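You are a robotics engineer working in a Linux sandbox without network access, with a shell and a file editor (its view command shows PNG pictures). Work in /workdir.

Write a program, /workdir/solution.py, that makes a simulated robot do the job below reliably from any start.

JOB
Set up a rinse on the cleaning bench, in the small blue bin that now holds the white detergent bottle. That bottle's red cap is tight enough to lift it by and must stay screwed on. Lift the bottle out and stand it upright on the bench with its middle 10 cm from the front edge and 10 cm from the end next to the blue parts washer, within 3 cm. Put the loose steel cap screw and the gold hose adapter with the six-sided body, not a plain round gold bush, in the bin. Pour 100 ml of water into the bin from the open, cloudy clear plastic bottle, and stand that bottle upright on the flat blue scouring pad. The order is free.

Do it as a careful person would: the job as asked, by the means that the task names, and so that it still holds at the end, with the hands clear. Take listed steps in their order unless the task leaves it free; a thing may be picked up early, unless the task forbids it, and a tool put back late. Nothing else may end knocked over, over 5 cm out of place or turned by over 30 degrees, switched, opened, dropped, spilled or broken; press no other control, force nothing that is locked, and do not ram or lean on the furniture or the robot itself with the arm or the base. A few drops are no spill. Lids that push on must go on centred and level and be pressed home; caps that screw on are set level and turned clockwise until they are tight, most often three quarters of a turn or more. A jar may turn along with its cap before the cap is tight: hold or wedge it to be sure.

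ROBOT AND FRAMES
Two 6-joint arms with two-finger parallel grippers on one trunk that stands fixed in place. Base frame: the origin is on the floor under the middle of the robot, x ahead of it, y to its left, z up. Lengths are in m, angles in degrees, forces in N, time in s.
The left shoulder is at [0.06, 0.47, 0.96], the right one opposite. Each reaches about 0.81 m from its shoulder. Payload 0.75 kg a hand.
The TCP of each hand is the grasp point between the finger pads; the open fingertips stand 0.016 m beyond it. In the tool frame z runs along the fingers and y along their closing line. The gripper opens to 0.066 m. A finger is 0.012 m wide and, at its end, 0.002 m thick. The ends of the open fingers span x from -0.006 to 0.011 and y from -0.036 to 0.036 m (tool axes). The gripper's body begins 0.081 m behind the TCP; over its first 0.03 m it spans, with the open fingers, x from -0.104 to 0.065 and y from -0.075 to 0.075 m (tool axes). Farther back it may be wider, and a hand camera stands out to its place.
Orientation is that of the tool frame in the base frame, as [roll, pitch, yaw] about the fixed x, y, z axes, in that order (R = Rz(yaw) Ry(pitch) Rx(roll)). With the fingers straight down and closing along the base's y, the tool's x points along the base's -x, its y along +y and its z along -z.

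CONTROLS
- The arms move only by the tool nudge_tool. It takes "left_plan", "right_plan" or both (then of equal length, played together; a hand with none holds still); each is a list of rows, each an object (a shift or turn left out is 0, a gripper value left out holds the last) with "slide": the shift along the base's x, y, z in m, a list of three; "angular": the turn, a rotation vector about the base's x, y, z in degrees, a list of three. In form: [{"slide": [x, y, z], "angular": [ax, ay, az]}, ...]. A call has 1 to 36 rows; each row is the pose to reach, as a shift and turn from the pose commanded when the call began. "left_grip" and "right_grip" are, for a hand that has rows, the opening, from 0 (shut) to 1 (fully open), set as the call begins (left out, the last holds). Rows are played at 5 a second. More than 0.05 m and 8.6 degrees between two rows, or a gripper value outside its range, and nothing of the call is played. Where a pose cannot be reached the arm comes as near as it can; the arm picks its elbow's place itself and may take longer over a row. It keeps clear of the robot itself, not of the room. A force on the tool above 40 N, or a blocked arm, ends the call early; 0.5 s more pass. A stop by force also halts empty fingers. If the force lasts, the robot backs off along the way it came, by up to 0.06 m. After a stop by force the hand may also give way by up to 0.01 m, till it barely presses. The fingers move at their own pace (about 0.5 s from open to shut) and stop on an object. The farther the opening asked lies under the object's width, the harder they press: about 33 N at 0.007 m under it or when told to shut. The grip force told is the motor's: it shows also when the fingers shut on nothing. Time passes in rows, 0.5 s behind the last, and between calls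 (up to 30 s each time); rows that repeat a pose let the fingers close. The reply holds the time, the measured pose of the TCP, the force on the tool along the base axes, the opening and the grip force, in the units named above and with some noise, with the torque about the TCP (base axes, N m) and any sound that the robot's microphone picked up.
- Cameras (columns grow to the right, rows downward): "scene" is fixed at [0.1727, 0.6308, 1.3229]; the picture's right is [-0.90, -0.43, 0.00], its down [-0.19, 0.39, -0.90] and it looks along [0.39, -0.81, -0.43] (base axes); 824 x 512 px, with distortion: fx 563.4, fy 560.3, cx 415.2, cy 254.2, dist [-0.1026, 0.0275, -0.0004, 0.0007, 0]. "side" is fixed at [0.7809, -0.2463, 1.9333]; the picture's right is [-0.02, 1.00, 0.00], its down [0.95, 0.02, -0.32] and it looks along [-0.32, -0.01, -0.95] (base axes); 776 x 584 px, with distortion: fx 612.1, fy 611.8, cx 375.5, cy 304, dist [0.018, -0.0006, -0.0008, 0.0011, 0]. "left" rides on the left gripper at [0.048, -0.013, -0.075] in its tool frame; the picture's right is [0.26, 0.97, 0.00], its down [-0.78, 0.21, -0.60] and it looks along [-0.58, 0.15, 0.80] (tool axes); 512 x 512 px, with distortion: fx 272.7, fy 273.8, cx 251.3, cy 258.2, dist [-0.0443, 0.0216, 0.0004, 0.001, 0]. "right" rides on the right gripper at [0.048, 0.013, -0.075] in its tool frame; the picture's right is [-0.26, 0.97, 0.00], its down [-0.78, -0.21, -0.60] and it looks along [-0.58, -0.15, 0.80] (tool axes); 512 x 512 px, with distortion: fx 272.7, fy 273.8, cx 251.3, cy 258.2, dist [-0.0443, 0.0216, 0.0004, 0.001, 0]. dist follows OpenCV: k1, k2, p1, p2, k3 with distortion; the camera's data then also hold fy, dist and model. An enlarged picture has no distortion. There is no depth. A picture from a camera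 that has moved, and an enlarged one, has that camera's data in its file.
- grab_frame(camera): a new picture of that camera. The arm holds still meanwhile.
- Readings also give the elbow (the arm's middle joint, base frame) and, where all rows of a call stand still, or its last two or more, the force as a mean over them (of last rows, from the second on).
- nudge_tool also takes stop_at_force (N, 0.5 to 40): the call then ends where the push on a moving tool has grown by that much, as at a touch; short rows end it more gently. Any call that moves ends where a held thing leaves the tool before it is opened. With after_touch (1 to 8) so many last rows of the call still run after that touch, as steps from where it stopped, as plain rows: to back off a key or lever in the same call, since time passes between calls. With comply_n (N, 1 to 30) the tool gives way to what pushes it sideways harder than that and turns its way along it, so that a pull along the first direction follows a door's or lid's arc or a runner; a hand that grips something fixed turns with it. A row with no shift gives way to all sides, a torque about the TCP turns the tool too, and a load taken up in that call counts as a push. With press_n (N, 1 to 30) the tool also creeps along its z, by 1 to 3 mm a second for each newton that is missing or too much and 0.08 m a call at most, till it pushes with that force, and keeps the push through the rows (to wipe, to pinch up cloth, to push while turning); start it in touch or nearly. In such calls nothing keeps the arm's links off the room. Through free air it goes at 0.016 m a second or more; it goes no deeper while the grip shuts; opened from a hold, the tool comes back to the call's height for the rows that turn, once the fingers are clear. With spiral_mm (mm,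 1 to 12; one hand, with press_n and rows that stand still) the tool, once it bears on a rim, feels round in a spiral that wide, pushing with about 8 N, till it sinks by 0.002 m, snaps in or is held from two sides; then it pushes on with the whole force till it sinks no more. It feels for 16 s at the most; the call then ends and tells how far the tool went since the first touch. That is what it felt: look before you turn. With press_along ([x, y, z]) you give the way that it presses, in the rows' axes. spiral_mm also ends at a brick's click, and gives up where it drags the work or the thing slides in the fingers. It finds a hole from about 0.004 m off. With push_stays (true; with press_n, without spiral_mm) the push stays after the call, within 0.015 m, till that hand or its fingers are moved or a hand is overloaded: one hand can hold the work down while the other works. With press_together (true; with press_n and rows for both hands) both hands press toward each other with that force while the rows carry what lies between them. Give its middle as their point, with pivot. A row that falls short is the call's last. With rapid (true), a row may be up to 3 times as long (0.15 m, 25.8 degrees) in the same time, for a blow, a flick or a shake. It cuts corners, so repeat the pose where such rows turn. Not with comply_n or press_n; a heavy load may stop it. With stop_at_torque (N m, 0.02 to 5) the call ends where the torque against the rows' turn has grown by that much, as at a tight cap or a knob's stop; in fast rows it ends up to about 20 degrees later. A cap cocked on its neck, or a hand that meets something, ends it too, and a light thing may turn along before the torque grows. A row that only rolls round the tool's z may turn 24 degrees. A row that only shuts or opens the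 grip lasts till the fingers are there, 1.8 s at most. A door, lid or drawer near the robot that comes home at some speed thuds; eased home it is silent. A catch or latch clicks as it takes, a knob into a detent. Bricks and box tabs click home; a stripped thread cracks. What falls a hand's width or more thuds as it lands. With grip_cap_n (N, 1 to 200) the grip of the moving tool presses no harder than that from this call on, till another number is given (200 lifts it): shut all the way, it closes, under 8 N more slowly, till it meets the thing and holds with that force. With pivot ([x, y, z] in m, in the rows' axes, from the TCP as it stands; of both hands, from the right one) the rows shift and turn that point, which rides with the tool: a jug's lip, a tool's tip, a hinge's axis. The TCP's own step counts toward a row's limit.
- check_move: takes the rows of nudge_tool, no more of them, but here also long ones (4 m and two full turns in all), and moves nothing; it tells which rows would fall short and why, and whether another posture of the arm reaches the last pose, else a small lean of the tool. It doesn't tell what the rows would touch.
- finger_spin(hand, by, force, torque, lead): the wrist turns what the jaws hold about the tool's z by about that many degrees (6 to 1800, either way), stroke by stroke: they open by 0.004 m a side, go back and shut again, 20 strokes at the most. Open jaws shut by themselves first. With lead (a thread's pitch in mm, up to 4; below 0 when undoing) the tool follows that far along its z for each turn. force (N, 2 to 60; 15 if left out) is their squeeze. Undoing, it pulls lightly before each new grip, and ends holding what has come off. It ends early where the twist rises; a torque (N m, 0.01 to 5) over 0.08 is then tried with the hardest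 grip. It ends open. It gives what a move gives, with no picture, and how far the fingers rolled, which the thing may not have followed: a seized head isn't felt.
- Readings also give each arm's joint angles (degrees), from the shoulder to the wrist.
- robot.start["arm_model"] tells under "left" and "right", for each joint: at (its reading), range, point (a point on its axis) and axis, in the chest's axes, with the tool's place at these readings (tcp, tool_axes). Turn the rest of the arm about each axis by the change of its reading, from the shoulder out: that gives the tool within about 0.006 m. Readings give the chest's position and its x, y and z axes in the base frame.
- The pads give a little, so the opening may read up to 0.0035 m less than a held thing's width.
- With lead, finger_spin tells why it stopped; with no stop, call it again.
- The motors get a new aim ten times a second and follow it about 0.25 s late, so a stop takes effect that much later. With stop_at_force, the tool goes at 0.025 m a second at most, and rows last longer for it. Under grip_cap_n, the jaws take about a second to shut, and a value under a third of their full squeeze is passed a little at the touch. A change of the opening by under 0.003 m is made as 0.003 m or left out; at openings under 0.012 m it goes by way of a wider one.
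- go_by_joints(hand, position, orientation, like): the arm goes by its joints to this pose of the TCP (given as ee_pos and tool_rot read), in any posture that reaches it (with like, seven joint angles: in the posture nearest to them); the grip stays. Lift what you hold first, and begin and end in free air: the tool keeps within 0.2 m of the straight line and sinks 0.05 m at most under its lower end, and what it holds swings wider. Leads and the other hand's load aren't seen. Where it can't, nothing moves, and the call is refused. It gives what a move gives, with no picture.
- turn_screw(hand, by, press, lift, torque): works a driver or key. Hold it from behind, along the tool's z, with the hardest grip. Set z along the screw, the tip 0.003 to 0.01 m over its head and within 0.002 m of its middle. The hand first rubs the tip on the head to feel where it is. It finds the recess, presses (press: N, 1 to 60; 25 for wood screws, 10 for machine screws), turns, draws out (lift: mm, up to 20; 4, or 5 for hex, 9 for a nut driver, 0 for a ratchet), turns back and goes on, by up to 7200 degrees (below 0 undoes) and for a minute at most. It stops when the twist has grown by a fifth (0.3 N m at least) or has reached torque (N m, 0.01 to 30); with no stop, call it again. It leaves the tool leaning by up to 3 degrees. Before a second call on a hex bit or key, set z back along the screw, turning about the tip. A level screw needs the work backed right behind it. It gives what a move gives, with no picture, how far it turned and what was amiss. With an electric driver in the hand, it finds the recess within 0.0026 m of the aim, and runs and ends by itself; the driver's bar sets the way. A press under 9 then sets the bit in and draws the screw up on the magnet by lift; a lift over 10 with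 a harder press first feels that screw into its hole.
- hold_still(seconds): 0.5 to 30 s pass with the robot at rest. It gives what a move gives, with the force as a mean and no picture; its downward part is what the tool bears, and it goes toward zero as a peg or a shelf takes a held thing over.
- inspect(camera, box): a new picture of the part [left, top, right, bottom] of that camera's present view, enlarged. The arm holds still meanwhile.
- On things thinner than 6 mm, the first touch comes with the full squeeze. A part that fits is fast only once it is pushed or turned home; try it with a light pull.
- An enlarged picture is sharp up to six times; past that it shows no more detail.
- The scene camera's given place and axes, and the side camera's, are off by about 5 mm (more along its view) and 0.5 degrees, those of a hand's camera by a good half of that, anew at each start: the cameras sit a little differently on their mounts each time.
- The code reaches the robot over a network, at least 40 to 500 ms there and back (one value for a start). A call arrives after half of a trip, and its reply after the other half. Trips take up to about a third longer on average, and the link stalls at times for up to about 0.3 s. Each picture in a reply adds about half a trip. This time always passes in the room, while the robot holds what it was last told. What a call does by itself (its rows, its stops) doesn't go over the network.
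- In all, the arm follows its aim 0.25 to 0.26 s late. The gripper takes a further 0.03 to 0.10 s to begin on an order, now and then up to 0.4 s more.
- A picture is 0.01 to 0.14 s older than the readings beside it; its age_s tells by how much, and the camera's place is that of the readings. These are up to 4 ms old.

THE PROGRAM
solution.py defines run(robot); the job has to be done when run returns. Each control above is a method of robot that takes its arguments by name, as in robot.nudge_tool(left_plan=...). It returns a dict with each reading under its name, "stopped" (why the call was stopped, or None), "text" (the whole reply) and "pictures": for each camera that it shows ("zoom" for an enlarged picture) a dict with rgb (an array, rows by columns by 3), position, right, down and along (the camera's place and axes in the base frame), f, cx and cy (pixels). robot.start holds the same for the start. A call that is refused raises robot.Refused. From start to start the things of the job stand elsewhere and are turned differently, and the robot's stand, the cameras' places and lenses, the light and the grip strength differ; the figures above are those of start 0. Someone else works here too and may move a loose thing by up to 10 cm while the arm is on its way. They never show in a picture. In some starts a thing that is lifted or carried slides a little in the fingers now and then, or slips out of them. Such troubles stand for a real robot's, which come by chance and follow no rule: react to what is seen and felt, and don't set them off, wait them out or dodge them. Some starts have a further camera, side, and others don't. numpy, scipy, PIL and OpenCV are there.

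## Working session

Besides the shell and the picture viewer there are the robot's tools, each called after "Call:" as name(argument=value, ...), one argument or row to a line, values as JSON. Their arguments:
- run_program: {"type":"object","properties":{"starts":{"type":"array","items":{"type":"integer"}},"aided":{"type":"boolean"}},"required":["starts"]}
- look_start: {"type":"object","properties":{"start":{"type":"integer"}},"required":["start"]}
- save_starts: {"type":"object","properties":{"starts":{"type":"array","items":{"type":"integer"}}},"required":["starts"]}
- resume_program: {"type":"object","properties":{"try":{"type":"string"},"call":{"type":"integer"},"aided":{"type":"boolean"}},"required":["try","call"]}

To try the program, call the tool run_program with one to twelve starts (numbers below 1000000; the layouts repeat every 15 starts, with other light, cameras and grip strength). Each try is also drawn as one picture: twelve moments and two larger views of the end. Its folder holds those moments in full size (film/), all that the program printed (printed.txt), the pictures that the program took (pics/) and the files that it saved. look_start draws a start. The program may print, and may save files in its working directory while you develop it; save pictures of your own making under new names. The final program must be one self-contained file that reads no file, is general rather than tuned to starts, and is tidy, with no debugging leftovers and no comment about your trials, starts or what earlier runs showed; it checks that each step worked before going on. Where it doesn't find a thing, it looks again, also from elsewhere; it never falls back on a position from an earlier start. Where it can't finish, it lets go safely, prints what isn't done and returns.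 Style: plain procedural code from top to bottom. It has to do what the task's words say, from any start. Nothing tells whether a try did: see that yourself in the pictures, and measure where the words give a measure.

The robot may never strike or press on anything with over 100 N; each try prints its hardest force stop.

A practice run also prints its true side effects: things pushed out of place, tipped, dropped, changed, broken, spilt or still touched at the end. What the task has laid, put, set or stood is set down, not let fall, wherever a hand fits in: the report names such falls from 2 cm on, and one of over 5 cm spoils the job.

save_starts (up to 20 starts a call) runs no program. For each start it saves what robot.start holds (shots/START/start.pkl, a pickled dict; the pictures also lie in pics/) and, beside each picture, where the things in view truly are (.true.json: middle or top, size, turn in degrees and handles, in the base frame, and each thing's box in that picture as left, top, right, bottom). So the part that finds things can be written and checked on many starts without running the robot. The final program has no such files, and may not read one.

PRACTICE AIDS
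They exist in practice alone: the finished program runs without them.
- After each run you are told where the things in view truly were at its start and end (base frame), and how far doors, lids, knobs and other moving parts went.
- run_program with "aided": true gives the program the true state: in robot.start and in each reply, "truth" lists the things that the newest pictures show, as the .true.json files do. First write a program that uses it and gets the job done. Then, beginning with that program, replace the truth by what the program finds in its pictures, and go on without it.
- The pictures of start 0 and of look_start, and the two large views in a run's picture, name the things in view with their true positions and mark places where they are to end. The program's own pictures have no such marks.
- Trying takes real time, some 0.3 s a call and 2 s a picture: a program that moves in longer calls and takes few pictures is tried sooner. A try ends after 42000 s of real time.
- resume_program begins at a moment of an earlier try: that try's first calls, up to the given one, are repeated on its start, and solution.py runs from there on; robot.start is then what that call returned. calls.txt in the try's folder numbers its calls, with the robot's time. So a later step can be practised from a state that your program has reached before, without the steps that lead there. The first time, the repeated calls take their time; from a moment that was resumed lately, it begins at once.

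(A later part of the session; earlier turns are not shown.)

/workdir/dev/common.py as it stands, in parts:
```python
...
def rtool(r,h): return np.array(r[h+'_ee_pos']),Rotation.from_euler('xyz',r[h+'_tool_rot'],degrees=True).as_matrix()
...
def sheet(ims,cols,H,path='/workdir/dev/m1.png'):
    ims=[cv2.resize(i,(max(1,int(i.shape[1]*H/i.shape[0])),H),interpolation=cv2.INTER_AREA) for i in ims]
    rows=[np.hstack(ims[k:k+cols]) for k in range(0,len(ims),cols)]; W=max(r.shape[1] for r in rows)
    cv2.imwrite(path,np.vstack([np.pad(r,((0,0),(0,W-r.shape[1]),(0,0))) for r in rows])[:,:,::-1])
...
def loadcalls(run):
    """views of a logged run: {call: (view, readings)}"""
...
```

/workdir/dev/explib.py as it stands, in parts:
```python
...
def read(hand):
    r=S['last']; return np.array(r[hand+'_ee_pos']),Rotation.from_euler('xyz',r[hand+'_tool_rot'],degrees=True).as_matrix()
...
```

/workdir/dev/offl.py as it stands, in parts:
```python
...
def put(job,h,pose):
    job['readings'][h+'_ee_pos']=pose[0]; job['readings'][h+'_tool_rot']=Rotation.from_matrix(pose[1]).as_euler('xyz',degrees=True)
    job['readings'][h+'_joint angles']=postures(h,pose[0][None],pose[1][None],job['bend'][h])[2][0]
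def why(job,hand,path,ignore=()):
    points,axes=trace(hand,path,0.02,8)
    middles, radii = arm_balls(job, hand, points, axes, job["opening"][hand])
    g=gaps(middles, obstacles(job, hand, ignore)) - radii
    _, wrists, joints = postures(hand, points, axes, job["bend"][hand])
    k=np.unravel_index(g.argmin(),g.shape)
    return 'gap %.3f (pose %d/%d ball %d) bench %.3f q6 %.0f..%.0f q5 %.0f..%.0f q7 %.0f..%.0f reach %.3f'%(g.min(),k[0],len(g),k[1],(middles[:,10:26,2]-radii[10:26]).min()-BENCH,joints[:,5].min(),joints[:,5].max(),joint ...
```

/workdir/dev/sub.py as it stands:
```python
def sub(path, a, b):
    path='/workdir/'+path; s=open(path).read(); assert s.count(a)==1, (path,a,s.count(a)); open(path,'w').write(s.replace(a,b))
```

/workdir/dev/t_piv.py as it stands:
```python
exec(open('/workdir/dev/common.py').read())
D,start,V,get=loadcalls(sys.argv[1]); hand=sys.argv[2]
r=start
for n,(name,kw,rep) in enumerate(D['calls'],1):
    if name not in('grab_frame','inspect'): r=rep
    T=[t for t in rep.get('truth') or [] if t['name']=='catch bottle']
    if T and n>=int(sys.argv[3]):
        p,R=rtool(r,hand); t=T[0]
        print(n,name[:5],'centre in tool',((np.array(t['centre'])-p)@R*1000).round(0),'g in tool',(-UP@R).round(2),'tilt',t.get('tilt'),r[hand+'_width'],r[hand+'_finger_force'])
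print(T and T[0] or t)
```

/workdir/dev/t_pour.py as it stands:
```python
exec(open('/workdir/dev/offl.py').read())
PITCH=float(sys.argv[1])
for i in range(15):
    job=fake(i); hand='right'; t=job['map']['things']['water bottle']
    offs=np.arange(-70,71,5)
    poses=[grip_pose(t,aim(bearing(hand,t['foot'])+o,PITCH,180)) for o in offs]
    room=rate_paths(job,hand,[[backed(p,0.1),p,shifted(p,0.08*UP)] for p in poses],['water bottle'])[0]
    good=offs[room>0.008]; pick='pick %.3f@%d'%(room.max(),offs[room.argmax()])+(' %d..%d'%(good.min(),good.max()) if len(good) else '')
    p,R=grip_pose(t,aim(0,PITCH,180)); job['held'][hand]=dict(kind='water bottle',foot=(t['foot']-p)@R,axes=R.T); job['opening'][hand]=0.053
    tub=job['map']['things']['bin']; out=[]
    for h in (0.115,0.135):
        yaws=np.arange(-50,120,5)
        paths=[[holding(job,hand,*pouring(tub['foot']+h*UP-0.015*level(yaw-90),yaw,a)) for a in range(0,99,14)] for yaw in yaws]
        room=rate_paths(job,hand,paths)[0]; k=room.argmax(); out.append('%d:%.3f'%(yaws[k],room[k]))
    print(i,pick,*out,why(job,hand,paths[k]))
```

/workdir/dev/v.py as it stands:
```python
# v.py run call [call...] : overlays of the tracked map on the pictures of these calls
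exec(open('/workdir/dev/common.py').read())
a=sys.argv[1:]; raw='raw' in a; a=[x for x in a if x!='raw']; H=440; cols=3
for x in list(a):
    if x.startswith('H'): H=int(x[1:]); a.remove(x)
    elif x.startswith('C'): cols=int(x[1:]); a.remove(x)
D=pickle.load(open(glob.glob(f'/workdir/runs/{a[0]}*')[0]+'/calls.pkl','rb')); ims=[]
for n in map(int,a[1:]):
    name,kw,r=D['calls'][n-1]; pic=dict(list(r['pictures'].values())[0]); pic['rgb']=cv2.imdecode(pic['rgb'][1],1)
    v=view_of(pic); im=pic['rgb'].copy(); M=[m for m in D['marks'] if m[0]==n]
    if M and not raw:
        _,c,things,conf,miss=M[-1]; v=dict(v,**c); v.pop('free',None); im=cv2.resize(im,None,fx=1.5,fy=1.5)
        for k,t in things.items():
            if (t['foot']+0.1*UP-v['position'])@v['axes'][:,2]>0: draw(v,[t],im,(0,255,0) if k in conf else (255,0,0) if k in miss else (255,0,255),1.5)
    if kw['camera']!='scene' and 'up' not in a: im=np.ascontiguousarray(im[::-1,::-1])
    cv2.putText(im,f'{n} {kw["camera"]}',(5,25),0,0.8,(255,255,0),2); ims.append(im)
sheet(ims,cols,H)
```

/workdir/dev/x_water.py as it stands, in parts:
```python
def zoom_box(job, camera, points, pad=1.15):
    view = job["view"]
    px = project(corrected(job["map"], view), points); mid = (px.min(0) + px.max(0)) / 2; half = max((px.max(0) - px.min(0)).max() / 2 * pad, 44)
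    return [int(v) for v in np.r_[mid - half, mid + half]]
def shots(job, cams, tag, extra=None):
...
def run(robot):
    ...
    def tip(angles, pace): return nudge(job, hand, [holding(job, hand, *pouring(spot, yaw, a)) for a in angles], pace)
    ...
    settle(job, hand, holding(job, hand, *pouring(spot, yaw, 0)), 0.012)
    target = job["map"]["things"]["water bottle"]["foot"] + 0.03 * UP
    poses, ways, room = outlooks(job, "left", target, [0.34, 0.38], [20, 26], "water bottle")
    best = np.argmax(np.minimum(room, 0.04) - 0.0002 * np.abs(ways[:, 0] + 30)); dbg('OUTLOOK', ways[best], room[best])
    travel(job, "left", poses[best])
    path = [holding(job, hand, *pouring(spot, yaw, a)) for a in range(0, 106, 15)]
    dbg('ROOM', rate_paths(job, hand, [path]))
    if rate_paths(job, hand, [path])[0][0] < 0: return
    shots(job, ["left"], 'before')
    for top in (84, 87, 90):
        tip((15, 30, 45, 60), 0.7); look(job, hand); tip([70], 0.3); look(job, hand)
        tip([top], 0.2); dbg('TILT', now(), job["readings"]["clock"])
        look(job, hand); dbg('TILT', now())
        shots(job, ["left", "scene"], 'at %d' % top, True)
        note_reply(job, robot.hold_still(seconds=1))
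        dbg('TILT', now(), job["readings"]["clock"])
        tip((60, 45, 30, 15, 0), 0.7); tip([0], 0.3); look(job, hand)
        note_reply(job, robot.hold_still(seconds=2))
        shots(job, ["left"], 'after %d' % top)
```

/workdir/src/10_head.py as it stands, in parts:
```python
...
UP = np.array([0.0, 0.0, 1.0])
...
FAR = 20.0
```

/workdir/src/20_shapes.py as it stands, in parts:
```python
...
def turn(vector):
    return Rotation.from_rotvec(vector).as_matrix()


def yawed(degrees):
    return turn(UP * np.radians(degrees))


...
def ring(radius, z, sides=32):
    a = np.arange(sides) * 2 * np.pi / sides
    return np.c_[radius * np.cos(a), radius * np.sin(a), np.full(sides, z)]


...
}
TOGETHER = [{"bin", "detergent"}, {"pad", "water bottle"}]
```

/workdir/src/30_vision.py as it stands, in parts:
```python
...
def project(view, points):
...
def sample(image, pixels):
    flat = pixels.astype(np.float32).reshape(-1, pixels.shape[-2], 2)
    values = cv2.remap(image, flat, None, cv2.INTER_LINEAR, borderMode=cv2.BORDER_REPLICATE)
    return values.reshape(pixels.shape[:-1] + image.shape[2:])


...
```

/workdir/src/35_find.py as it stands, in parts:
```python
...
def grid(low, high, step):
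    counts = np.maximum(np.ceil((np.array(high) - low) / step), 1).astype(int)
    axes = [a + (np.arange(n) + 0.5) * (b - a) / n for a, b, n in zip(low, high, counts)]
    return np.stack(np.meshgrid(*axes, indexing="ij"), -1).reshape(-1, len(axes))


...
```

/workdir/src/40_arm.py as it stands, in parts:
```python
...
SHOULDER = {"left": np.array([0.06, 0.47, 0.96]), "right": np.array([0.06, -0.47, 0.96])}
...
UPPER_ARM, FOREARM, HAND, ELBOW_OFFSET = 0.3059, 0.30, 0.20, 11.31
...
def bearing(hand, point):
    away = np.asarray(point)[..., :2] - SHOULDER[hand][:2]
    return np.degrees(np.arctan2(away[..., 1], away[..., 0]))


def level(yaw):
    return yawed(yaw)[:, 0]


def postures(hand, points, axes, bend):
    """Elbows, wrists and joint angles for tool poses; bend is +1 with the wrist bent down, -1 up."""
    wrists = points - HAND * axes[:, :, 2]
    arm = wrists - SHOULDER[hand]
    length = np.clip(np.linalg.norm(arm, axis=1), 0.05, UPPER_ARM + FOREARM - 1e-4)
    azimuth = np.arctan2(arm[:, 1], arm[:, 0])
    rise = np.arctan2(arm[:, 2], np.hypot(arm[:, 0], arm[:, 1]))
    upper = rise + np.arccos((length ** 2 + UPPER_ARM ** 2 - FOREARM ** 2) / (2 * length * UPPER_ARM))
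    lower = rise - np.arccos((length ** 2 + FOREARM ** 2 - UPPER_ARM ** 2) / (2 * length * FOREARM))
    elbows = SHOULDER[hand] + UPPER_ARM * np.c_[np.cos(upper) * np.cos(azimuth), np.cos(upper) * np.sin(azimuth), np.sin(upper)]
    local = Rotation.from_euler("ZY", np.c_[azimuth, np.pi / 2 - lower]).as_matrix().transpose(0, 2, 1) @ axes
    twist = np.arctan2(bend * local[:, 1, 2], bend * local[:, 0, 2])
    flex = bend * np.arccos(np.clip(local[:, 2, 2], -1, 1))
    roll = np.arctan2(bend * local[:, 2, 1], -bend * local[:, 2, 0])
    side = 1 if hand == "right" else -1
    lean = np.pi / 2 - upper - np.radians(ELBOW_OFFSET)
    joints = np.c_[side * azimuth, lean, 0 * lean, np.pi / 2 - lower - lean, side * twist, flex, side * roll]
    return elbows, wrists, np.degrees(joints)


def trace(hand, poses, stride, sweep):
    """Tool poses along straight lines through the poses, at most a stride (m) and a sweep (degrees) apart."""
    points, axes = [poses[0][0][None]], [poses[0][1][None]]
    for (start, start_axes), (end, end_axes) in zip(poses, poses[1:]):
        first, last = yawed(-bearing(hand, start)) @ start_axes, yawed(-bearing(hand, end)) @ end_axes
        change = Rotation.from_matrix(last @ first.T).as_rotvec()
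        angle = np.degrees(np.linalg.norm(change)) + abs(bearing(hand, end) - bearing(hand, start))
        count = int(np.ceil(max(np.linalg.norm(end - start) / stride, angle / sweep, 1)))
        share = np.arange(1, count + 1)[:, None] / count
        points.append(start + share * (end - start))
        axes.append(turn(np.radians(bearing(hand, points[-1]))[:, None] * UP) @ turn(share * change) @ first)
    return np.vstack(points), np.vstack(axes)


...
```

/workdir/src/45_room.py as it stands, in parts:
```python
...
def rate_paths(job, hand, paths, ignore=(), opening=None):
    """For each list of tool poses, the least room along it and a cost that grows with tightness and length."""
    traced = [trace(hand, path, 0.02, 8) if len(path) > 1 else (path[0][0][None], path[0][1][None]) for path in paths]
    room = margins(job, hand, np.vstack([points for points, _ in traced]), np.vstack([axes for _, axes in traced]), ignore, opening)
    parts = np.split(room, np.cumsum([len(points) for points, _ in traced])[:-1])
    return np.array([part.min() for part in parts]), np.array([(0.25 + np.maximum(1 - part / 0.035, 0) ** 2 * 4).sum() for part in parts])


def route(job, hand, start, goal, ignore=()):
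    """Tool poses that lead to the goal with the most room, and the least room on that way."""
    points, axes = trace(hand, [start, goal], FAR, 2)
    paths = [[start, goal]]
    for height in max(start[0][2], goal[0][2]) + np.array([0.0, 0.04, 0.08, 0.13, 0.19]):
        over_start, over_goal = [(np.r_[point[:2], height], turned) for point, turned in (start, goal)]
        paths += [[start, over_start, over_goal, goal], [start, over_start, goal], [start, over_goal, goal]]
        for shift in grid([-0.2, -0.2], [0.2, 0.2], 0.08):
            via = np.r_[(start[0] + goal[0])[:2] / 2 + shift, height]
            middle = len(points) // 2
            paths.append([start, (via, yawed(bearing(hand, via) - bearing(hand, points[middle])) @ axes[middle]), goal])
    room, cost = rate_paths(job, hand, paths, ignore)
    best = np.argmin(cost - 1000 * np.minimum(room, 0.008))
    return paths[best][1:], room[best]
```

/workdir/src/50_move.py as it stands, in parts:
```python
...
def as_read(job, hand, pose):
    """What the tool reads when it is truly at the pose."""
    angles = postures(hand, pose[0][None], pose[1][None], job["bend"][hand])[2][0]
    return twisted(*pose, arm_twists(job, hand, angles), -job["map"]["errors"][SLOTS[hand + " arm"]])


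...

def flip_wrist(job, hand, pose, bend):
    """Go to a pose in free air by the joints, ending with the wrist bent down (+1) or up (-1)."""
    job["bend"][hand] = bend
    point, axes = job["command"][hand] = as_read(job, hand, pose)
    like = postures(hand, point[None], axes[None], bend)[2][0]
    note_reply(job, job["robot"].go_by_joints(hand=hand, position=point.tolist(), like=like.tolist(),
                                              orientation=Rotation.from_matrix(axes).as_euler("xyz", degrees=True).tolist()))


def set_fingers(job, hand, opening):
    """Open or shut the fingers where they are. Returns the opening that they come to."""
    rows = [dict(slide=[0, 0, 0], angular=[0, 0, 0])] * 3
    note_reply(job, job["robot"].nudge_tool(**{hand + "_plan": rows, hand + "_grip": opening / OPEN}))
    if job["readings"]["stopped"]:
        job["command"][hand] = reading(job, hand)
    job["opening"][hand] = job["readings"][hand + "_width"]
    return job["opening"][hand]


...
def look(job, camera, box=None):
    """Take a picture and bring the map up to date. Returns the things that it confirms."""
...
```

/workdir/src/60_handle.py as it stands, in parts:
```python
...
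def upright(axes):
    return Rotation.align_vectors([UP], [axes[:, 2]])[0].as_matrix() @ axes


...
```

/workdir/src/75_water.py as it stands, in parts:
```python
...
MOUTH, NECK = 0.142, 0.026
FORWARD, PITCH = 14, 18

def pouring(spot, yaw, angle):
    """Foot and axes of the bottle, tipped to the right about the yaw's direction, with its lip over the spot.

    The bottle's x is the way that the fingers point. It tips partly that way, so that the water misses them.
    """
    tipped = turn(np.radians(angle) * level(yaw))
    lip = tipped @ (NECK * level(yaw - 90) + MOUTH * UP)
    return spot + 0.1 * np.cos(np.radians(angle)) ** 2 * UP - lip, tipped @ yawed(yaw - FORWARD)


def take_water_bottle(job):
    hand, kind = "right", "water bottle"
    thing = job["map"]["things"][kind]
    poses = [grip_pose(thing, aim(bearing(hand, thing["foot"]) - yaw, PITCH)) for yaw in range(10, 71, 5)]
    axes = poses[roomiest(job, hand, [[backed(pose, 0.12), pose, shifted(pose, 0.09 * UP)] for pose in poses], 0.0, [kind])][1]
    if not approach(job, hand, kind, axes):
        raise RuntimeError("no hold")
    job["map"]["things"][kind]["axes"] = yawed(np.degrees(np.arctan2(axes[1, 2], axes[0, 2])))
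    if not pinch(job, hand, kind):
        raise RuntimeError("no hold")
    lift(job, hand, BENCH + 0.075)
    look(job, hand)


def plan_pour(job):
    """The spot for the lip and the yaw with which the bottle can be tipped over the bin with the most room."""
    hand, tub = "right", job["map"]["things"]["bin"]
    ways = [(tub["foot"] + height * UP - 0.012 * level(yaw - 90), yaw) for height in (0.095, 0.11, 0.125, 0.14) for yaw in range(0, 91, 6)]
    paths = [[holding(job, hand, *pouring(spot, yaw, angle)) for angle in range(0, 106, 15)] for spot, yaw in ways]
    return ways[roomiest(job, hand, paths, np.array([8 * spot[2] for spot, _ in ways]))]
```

```bash
cd /workdir && python - <<'E'
exec(open('dev/sub.py').read())
s=open('src/40_arm.py').read()
a=s.index('def postures('); b=s.index('def trace(')
s=s[:a]+'''def forearms(hand, wrists):
    """For each place of the wrist, the elbow, the forearm's axes and the angles of the joints up to the elbow."""
    arm = wrists - SHOULDER[hand]
    length = np.clip(np.linalg.norm(arm, axis=1), 0.05, UPPER_ARM + FOREARM - 1e-4)
    azimuth = np.arctan2(arm[:, 1], arm[:, 0])
    rise = np.arctan2(arm[:, 2], np.hypot(arm[:, 0], arm[:, 1]))
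    upper = rise + np.arccos((length ** 2 + UPPER_ARM ** 2 - FOREARM ** 2) / (2 * length * UPPER_ARM))
    lower = rise - np.arccos((length ** 2 + FOREARM ** 2 - UPPER_ARM ** 2) / (2 * length * FOREARM))
    elbows = SHOULDER[hand] + UPPER_ARM * np.c_[np.cos(upper) * np.cos(azimuth), np.cos(upper) * np.sin(azimuth), np.sin(upper)]
    lean = np.pi / 2 - upper - np.radians(ELBOW_OFFSET)
    frames = Rotation.from_euler("ZY", np.c_[azimuth, np.pi / 2 - lower]).as_matrix()
    return elbows, frames, np.c_[azimuth, lean, 0 * lean, np.pi / 2 - lower - lean]


def postures(hand, points, axes):
    """Elbows, wrists and joint angles for tool poses; the left arm's angles are counted like the right one's."""
    wrists = points - HAND * axes[:, :, 2]
    elbows, frames, joints = forearms(hand, wrists)
    local = frames.transpose(0, 2, 1) @ axes
    twist, roll = np.arctan2(local[:, 1, 2], local[:, 0, 2]), np.arctan2(local[:, 2, 1], -local[:, 2, 0])
    return elbows, wrists, np.degrees(np.c_[joints, twist, np.arccos(np.clip(local[:, 2, 2], -1, 1)), roll])


def unwound(hand, poses, steps):
    """The poses with further ones between them, at which the wrist's joints turn evenly."""
    _, wrists, joints = postures(hand, np.array([point for point, _ in poses]), np.array([axes for _, axes in poses]))
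    shares = np.linspace(0, len(poses) - 1, (len(poses) - 1) * steps + 1)
    blend = np.array([np.interp(shares, np.arange(len(poses)), column) for column in np.c_[wrists, joints[:, 4:]].T]).T
    axes = forearms(hand, blend[:, :3])[1] @ Rotation.from_euler("ZYZ", blend[:, 3:], degrees=True).as_matrix()
    return list(zip(blend[:, :3] + HAND * axes[:, :, 2], axes))


'''+s[b:]
open('src/40_arm.py','w').write(s)
sub('src/45_room.py','postures(hand, points, axes, job["bend"][hand])\n    local','postures(hand, points, axes)\n    local')
sub('src/45_room.py','''    _, wrists, joints = postures(hand, points, axes, job["bend"][hand])
    bend = np.abs(joints[:, 5])
    limits = np.min([bend - 8, (116 if job["bend"][hand] > 0 else 102) - bend, 170 - np.abs(joints[:, [4, 6]]).max(1),
                     68 - joints[:, 1], 170 - joints[:, 3]], 0)''','''    _, wrists, joints = postures(hand, points, axes)
    limits = np.min([joints[:, 5] - 8, 116 - joints[:, 5], 170 - np.abs(joints[:, 3:]).max(1), 68 - joints[:, 1]], 0)''')
s=open('src/45_room.py').read()
a=s.index('def route(')
s=s[:a]+'''def route(job, hand, start, goal, ignore=()):
    """Tool poses that lead to the goal with the most room, and the least room on that way. Bottles stay upright."""
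    steady = hand in job["held"] and job["held"][hand]["kind"] in BOTTLES
    points, axes = trace(hand, [start, goal], FAR, 2)
    middle = (points[len(points) // 2], axes[len(points) // 2]) if steady else unwound(hand, [start, goal], 2)[1]
    paths = [[start, goal]]
    for height in max(start[0][2], goal[0][2]) + np.array([0.0, 0.04, 0.08, 0.13, 0.19]):
        over_start, over_goal = [(np.r_[point[:2], height], turned) for point, turned in (start, goal)]
        paths += [[start, over_start, over_goal, goal], [start, over_start, goal], [start, over_goal, goal]]
        for shift in grid([-0.2, -0.2], [0.2, 0.2], 0.08):
            via = np.r_[middle[0][:2] + shift, height]
            paths.append([start, (via, yawed(bearing(hand, via) - bearing(hand, middle[0])) @ middle[1]), goal])
    if not steady:
        paths = [unwound(hand, path, 3) for path in paths]
    room, cost = rate_paths(job, hand, paths, ignore)
    best = np.argmin(cost - 1000 * np.minimum(room, 0.008))
    return paths[best][1:], room[best]
'''
open('src/45_room.py','w').write(s)
sub('src/20_shapes.py','TOGETHER = ','BOTTLES = ("detergent", "water bottle")\nTOGETHER = ')
sub('src/50_move.py','''    angles = postures(hand, pose[0][None], pose[1][None], job["bend"][hand])[2][0]''','''    angles = postures(hand, pose[0][None], pose[1][None])[2][0] * np.resize([1 if hand == "right" else -1, 1], 7)''')
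s=open('src/50_move.py').read(); a=s.index('def flip_wrist'); b=s.index('def set_fingers'); open('src/50_move.py','w').write(s[:a]+s[b:])
sub('src/75_water.py','FORWARD, PITCH = 14, 18','FORWARD, PITCH = 14, 22')
sub('src/75_water.py','- yaw, PITCH)) for yaw','- yaw, PITCH, 180)) for yaw')
sub('src/75_water.py','''    tipped = turn(np.radians(angle) * level(yaw))
    lip = tipped @ (NECK * level(yaw - 90) + MOUTH * UP)
    return spot + 0.1 * np.cos(np.radians(angle)) ** 2 * UP - lip''','''    rise = max(np.cos(np.radians(angle)), 0)
    yaw += 20 * rise ** 2
    tipped = turn(np.radians(angle) * level(yaw))
    lip = tipped @ (NECK * level(yaw - 90) + MOUTH * UP)
    return spot + 0.11 * rise ** 1.5 * UP - lip''')
sub('src/75_water.py','for height in (0.095, 0.11, 0.125, 0.14) for yaw in range(0, 91, 6)]','for height in (0.115, 0.125, 0.135) for yaw in range(-42, 43, 6)]')
sub('src/75_water.py','range(0, 106, 15)] for','range(0, 99, 14)] for')
s=open('dev/x_water.py').read()
s=s.replace('range(0, 106, 15)','range(0, 99, 14)').replace('tip([top], 0.2); dbg','tip([top], 0.2); dbg').replace('''shots(job, ["left", "scene"], 'at %d' % top, True)''','''shots(job, ["left", "scene"], 'at %d' % top, True); look(job, hand)''').replace('''shots(job, ["left"], 'after %d' % top)''','''shots(job, ["left", "right"], 'after %d' % top)''').replace('''shots(job, ["left"], 'before')''','''shots(job, ["left", "right"], 'before')''')
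s=s.replace("return [int(v) for v in np.r_[mid - half, mid + half]]","return [int(v) for v in np.r_[np.maximum(mid - half, 0), np.minimum(mid + half, view['size'])]]")
open('dev/x_water.py','w').write(s)
s=open('dev/offl.py').read().replace(",job['bend'][h])[2][0]",")[2][0]*np.resize([1 if h=='right' else -1,1],7)").replace(', job["bend"][hand])',')'); open('dev/offl.py','w').write(s)
E
grep -n bend src/*.py; python dev/t_pour.py 22 | cut -c1-150; dev/build.sh dev/wraps.py dev/x_water.py
```

```text
src/90_run.py:5:               bend=dict(left=1, right=1), opening=dict(left=OPEN, right=OPEN))
0 pick 0.052@-25 -50..20 -5:0.019 -10:0.039 gap 0.039 (pose 3/15 ball 37) bench 0.102 q6 35..53 q5 -130..-67 q7 -89..66 reach 0.503
1 pick 0.002@-10 5:0.019 5:0.019 gap 0.039 (pose 4/15 ball 37) bench 0.102 q6 14..39 q5 -152..-43 q7 -114..78 reach 0.568
2 pick 0.033@-15 -45..45 5:0.019 0:0.039 gap 0.039 (pose 3/15 ball 37) bench 0.102 q6 38..58 q5 -121..-65 q7 -92..58 reach 0.534
3 pick 0.056@-30 -55..60 -5:0.019 -15:0.039 gap 0.039 (pose 3/15 ball 37) bench 0.102 q6 47..67 q5 -112..-67 q7 -88..55 reach 0.529
4 pick 0.050@-25 -50..10 -5:0.019 -10:0.035 gap 0.036 (pose 14/15 ball 20) bench 0.102 q6 45..66 q5 -112..-64 q7 -93..52 reach 0.552
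5 pick 0.057@-40 -65..-10 -25:0.019 -25:0.034 gap 0.034 (pose 14/15 ball 20) bench 0.102 q6 56..76 q5 -103..-66 q7 -87..51 reach 0.541
6 pick 0.032@-15 -50..65 -15:0.019 -20:0.039 gap 0.039 (pose 3/15 ball 37) bench 0.102 q6 49..67 q5 -114..-69 q7 -83..59 reach 0.496
7 pick 0.031@-15 -55..60 5:0.019 0:0.039 gap 0.039 (pose 3/15 ball 37) bench 0.102 q6 37..55 q5 -128..-70 q7 -85..66 reach 0.487
8 pick 0.039@-20 -40..50 5:0.019 0:0.039 gap 0.039 (pose 3/15 ball 37) bench 0.102 q6 30..49 q5 -134..-64 q7 -93..67 reach 0.520
9 pick 0.033@-15 -45..45 5:0.019 0:0.039 gap 0.039 (pose 3/15 ball 37) bench 0.102 q6 39..58 q5 -121..-65 q7 -92..58 reach 0.533
10 pick 0.037@-30 -45..-10 -20:0.019 -15:0.031 gap 0.031 (pose 14/15 ball 20) bench 0.102 q6 49..70 q5 -107..-65 q7 -92..50 reach 0.557
11 pick 0.022@-15 -25..15 -15:0.019 -20:0.039 gap 0.039 (pose 3/15 ball 37) bench 0.102 q6 49..67 q5 -114..-69 q7 -83..59 reach 0.496
12 pick 0.039@-20 -35..55 5:0.019 0:0.039 gap 0.039 (pose 3/15 ball 37) bench 0.102 q6 26..44 q5 -146..-67 q7 -90..77 reach 0.489
13 pick 0.036@-15 -50..65 -15:0.019 -20:0.039 gap 0.039 (pose 3/15 ball 37) bench 0.102 q6 49..67 q5 -114..-69 q7 -83..59 reach 0.496
14 pick 0.040@-40 -55..60 -10:0.019 -20:0.039 gap 0.039 (pose 3/15 ball 37) bench 0.102 q6 52..72 q5 -106..-66 q7 -88..52 reach 0.539
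1203 solution.py
```

Call:
run_program(
  starts=[0],
  aided=true,
)

```text
start 0: the program ran to its end; ended at 293 s after 133 calls; force stops 0; side effects: catch bottle is still touched; picture: runs/017_start0/film.png
truly, at the start (base frame, m): detergent bottle middle [0.55, -0.156, 0.918], turned 90.0 degrees; cleaning bench top top [0.51, 0.0, 0.82], turned -90.0 degrees; hose adapter middle [0.413, -0.146, 0.839], turned 33.0 degrees; parts bin middle [0.55, -0.156, 0.85], turned 90.0 degrees; kit screw middle [0.363, -0.114, 0.829], turned -73.0 degrees; catch bottle middle [0.51, -0.026, 0.891], turned 90.0 degrees; scouring pad middle [0.61, 0.141, 0.825], turned 83.0 degrees; drying oven door middle [0.53, -0.823, 1.09], turned to 0.0 degrees (shut 0.0, open 105.0); drying oven time dial middle [0.527, -0.77, 0.882], turned to -0.0 degrees (shut 0.0, open 120.0); drying oven power switch middle [0.527, -0.67, 0.882], turned to -0.0 degrees (shut 0.0, open 90.0); drying oven start button middle [0.53, -0.905, 0.868], slid to -0.0 (shut 0.0, open 0.004); detergent bottle cap middle [0.55, -0.156, 1.021], turned 90.0 degrees; ultrasonic bath start button middle [0.41, -0.46, 0.868], slid to -0.0 (shut 0.0, open 0.004); ultrasonic bath time dial middle [0.407, -0.39, 0.88], turned to -0.0 degrees (shut 0.0, open 120.0); ultrasonic bath power switch middle [0.407, -0.3, 0.88], turned to -0.0 degrees (shut 0.0, open 90.0)
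truly, at the end (base frame, m): detergent bottle middle [0.436, 0.095, 0.915], turned 112.0 degrees; cleaning bench top top [0.51, 0.0, 0.82], turned -90.0 degrees; hose adapter middle [0.413, -0.146, 0.839], turned 33.0 degrees; parts bin middle [0.55, -0.156, 0.85], turned 90.0 degrees; kit screw middle [0.363, -0.114, 0.829], turned -73.0 degrees; catch bottle middle [0.555, -0.12, 0.982], turned 46.0 degrees; scouring pad middle [0.61, 0.141, 0.825], turned 83.0 degrees; detergent bottle cap middle [0.436, 0.095, 1.018], turned 112.0 degrees; ultrasonic bath power switch middle [0.407, -0.3, 0.88], turned to -0.0 degrees (shut 0.0, open 90.0); oily valve block middle [0.76, -0.05, 0.845], turned -95.0 degrees; oily valve block middle [0.761, 0.06, 0.845], turned -94.0 degrees; ultrasonic bath time dial middle [0.407, -0.39, 0.88], turned to -0.0 degrees (shut 0.0, open 120.0); oily bush middle [0.821, -0.34, 0.835], turned -93.0 degrees; ultrasonic bath start button middle [0.41, -0.46, 0.868], slid to -0.0 (shut 0.0, open 0.004); cleaning bench clean rag drawer middle [0.498, -0.35, 0.696], slid to -0.0 (shut 0.0, open 0.336); oily bearing cover middle [0.9, 0.024, 0.836], turned -90.0 degrees
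truly, parts that move: drying oven door turns from 0 (shut) to 105 (open) degrees: 0 at the start, 0 to 0 on the way, 0 at the end; drying oven time dial turns from 0 (shut) to 120 (open) degrees: -0 at the start, -0 to -0 on the way, -0 at the end; drying oven power switch turns from 0 (shut) to 90 (open) degrees: -0 at the start, -0 to -0 on the way, -0 at the end; drying oven start button slides from 0 (shut) to 4 (open) mm: -0 at the start, -0 to -0 on the way, -0 at the end; ultrasonic bath start button slides from 0 (shut) to 4 (open) mm: -0 at the start, -0 to -0 on the way, -0 at the end; ultrasonic bath time dial turns from 0 (shut) to 120 (open) degrees: -0 at the start, -0 to -0 on the way, -0 at the end; ultrasonic bath power switch turns from 0 (shut) to 90 (open) degrees: -0 at the start, -0 to -0 on the way, -0 at the end; cleaning bench clean rag drawer slides from 0 (shut) to 336 (open) mm: -0 at the start, -0 to -0 on the way, -0 at the end
```

```bash
cd /workdir && grep -E "SHOT|TILT|POUR|OUTL|zoom" runs/017_start0/dev.txt | cut -c1-110; python dev/t_piv.py 017 right 60 | grep -E "inspe" | cut -c1-120
```

```text
66 POUR [ 0.5598 -0.1391  0.9455] -18
68 OUTLOOK [-49.4257  26.       0.38  ] 0.014763533164715261
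71 SHOT before left wat(557,-110,94|-13|t1) tilt 0.77
73 SHOT before right wat(558,-110,94|-11|t1) tilt 0.67
78 TILT 84.26061128124361 178.3
79 TILT 83.5724677902985
81 SHOT at 84 left wat(610,-6,146|-22|t84) tilt 83.87
83 SHOT at 84 scene wat(608,-6,146|-21|t84) tilt 83.98
85 TILT 83.98864682869359 185.2
91 SHOT after 84 left wat(553,-109,90|-13|t2) tilt 1.53
93 SHOT after 84 right wat(554,-111,89|-13|t1) tilt 1.26
98 TILT 87.95566960374171 221.8
99 TILT 88.10136788000956
101 SHOT at 87 left wat(611,-9,161|-22|t88) tilt 87.79
103 SHOT at 87 scene wat(610,-9,161|-22|t88) tilt 87.81
105 TILT 87.71458447139773 228.3
111 SHOT after 87 left wat(553,-109,91|-12|t2) tilt 2.36
113 SHOT after 87 right wat(553,-109,90|-12|t2) tilt 2.33
118 TILT 90.13300405689986 269.9
119 TILT 90.26202254419633
121 SHOT at 90 left wat(607,-8,160|-19|t91) tilt 90.51
123 SHOT at 90 scene wat(606,-9,161|-19|t91) tilt 90.52
125 TILT 90.38988507338843 276.9
131 SHOT after 90 left wat(558,-110,91|-12|t1) tilt 0.79
133 SHOT after 90 right wat(558,-110,91|-12|t1) tilt 1.12
71 inspe centre in tool [-68.  -1.  28.] g in tool [-0.93 -0.06  0.35] tilt 0 0.0553 30.3
73 inspe centre in tool [-69.  -1.  27.] g in tool [-0.93 -0.06  0.35] tilt 0 0.0553 30.3
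81 inspe centre in tool [-50.   7.  28.] g in tool [-0.05  0.97  0.26] tilt 84 0.0553 30.3
83 inspe centre in tool [-50.   7.  27.] g in tool [-0.05  0.97  0.26] tilt 84 0.0553 30.3
91 inspe centre in tool [-68.  -2.  28.] g in tool [-0.92 -0.08  0.39] tilt 1 0.0551 29.0
93 inspe centre in tool [-68.  -2.  28.] g in tool [-0.92 -0.08  0.39] tilt 1 0.0551 29.0
101 inspe centre in tool [-49.   7.  28.] g in tool [-0.    0.98  0.21] tilt 87 0.055 29.6
103 inspe centre in tool [-49.   7.  28.] g in tool [-0.    0.98  0.21] tilt 87 0.055 29.6
111 inspe centre in tool [-67.  -1.  29.] g in tool [-0.91 -0.08  0.4 ] tilt 2 0.055 28.9
113 inspe centre in tool [-67.  -2.  29.] g in tool [-0.91 -0.08  0.4 ] tilt 2 0.055 28.9
121 inspe centre in tool [-47.   6.  28.] g in tool [0.06 0.98 0.21] tilt 90 0.0549 29.0
123 inspe centre in tool [-47.   6.  28.] g in tool [0.06 0.98 0.21] tilt 90 0.0549 29.0
131 inspe centre in tool [-67.  -1.  28.] g in tool [-0.92 -0.07  0.39] tilt 0 0.0549 28.9
133 inspe centre in tool [-67.  -1.  28.] g in tool [-0.92 -0.07  0.39] tilt 0 0.0549 28.9
```

```bash
cd /workdir && python dev/v.py 017 71 73 101 104 121 124 131 133 123 raw up H420 C3
```

```text
Traceback (most recent call last):
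  File "/workdir/dev/v.py", line 8, in <module>
    for n in map(int,a[1:]):
             ~~~^^^^^^^^^^^
ValueError: invalid literal for int() with base 10: 'up'
```

View /workdir/dev/m1.png

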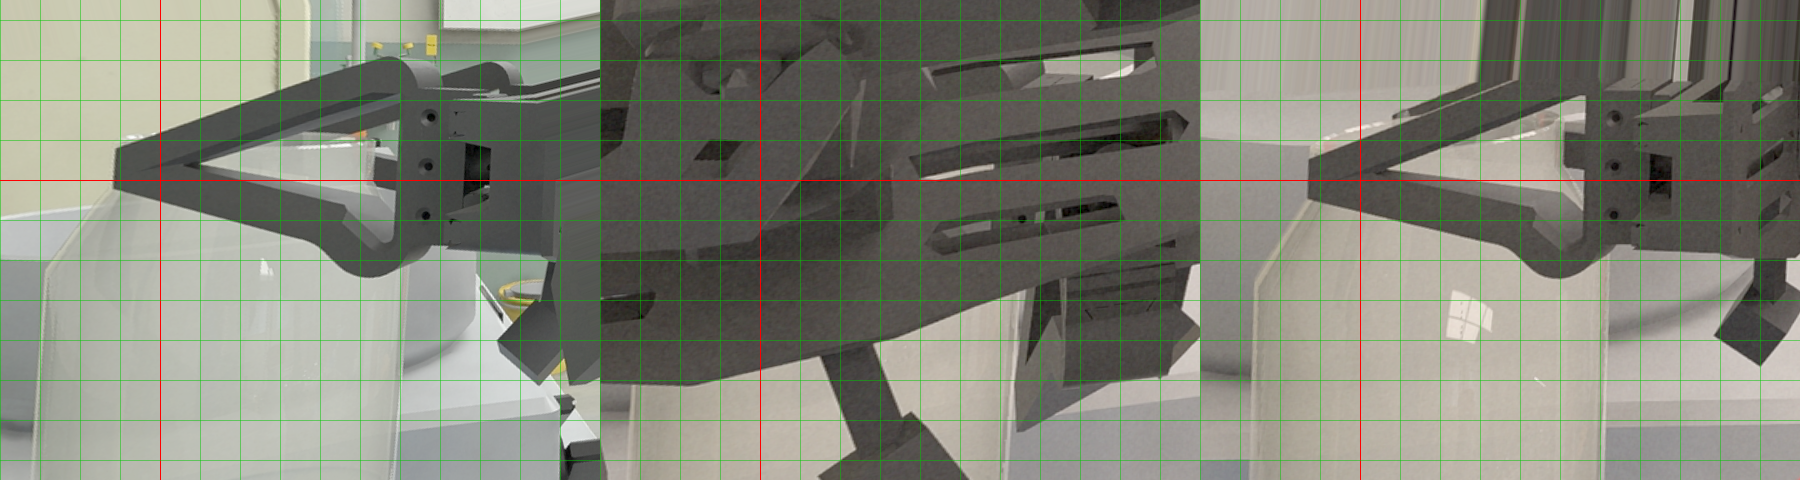

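```bash
cd /workdir && python - <<'E'
exec(open('dev/sub.py').read())
sub('dev/v.py',"if kw['camera']!='scene' and 'up' not in a:","if pic['down'][2]>0:")
E
python dev/v.py 017 71 73 101 104 121 124 131 133 123 raw H420 C3
```

```text
(no output)
```

View /workdir/dev/m1.png

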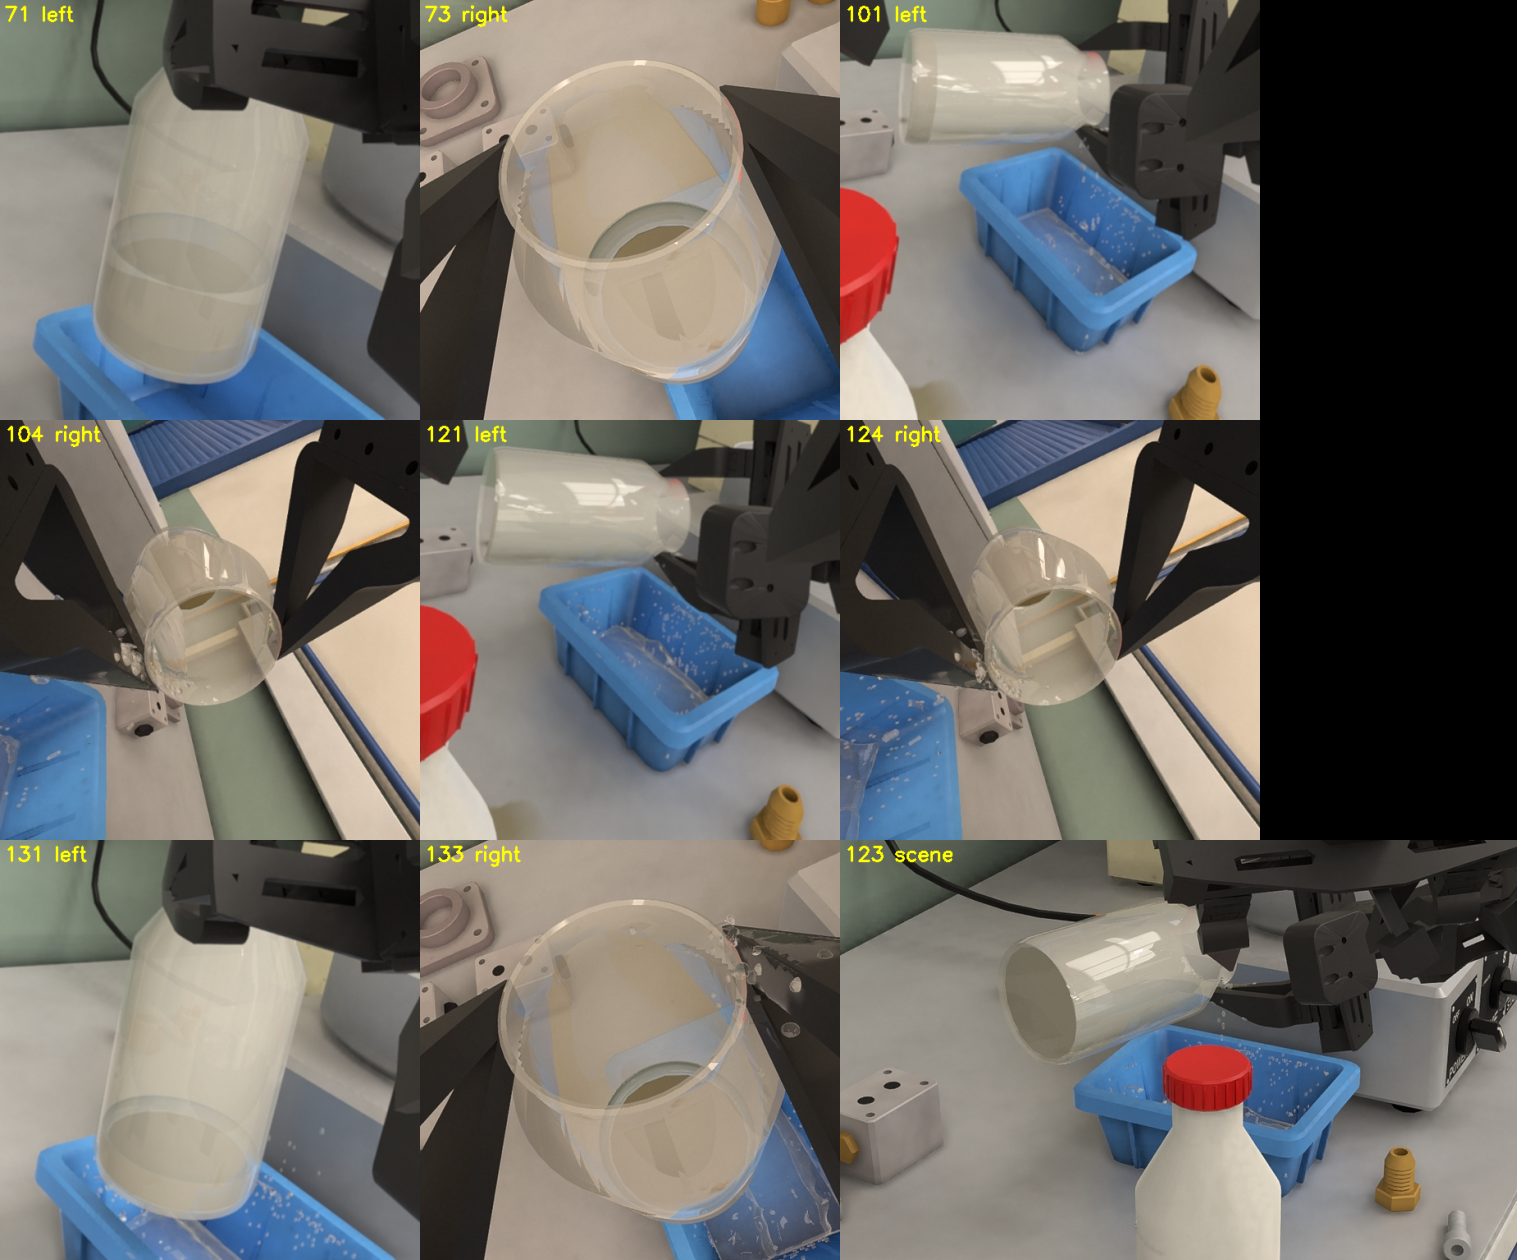

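```bash
cd /workdir && cat > dev/t_own.py <<'E'
exec(open('/workdir/dev/common.py').read())
D,start,V,get=loadcalls(sys.argv[1]); M={m[0]:m for m in D['marks']}; ims=[]
for n in map(int,sys.argv[2:]):
    _,c,things,_,_=M[n]; v=dict(get(n)[0],**c); t=things['water bottle']
    hs=np.arange(0.06,-0.01,-0.0002); az=np.degrees(np.arctan2(*((t['foot']-v['position'])@t['axes'])[1::-1]))
    rim=ring(0.0385,0,240)@(t['axes']@yawed(az-180)).T
    P=t['foot']+rim+(hs[:,None,None]-rim[:,2:])*t['axes'][:,2]
    im=sample(v['rgb'],project(v,P)); im=np.clip((im-im.mean((0,1)))*3+128,0,255).astype(np.uint8); im[::50,:6]=(255,0,0); im[::50,117:123]=(255,0,0)
    ims.append(im)
sheet(ims,4,440)
E
python dev/t_own.py 017 73 93 113 133 71 91 111 131; cp dev/m1.png dev/m2.png; python dev/v.py 017 72 73 133 H520 C3
```

```text
(no output)
```

View /workdir/dev/m2.png

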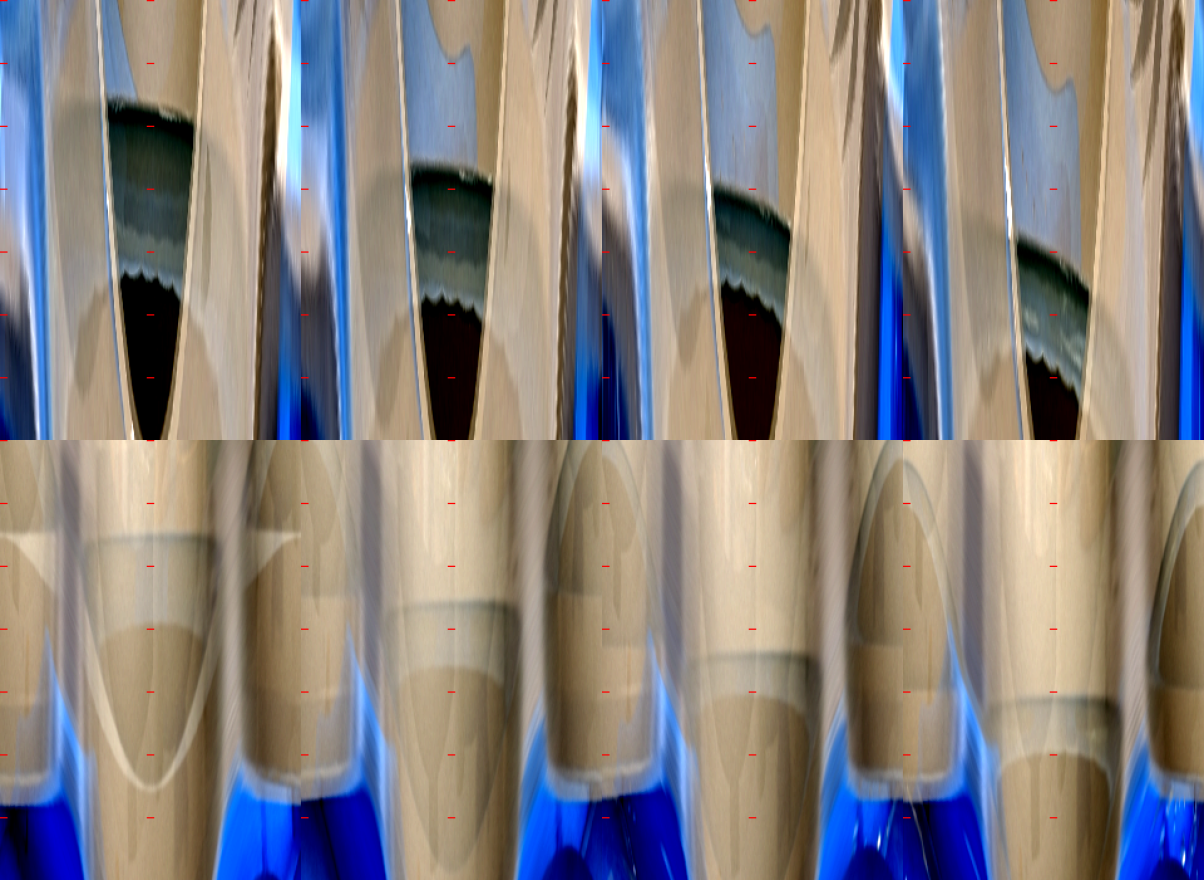

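View /workdir/dev/m1.png

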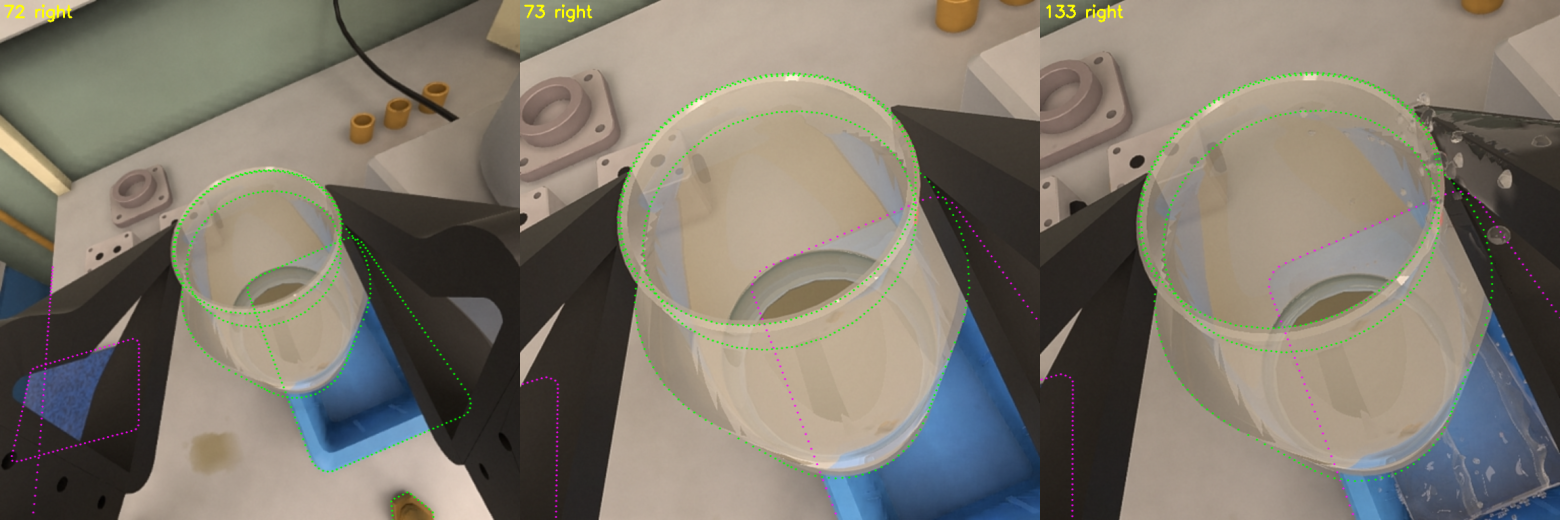

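```bash
cd /workdir && cat > dev/t_own2.py <<'E'
exec(open('/workdir/dev/common.py').read())
D,start,V,get=loadcalls(sys.argv[1]); M={m[0]:m for m in D['marks']}; ims=[]; ims2=[]; ref=None
for n in map(int,sys.argv[2:]):
    _,c,things,_,_=M[n]; v=dict(get(n)[0],**c); t=things['water bottle']; r=get(n)[1]
    p,R=rtool(r,'right'); v0=get(n)[0]
    # camera frame independent of the zoom: the hand's
    E=c['axes']@v0['axes'].T@R
    if ref is None: ref=((t['foot']-c['position'])@E,E.T@t['axes'])
    t=dict(t,foot=c['position']+E@ref[0],axes=E@ref[1]); print(n,'axis',np.degrees(t['axes'][:2,2]).round(2), [x['tilt'] for x in get(n)[2] if x['name']=='catch bottle'])
    hs=np.arange(0.06,-0.01,-0.0002); az=np.degrees(np.arctan2(*((t['foot']-v['position'])@t['axes'])[1::-1]))
    rim=ring(0.0385,0,240)@(t['axes']@yawed(az-180)).T
    P=t['foot']+rim+(hs[:,None,None]-rim[:,2:])*t['axes'][:,2]
    im=sample(v['rgb'],project(v,P)); im=np.clip((im-im.mean((0,1)))*3+128,0,255).astype(np.uint8); im[::50,:6]=(255,0,0); im[::50,117:123]=(255,0,0)
    ims.append(im)
    hs=np.arange(0.03,-0.04,-0.0002); rim=ring(0.04,0,240)@(t['axes']@yawed(az)).T
    P=t['foot']+rim+hs[:,None,None]*t['axes'][:,2]
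    im=sample(v['rgb'],project(v,P)); im=np.clip((im-im.mean((0,1)))*3+128,0,255).astype(np.uint8); im[::50,:6]=(255,0,0); im[::50,117:123]=(255,0,0)
    ims2.append(im)
sheet(ims+ims2,len(ims),400)
E
python dev/t_own2.py 017 73 93 113 133
```

```text
73 axis [-0.3  -0.61] [0]
93 axis [ 1.54 -0.23] [1]
113 axis [ 2.5  -0.22] [2]
133 axis [ 1.21 -0.69] [0]
```

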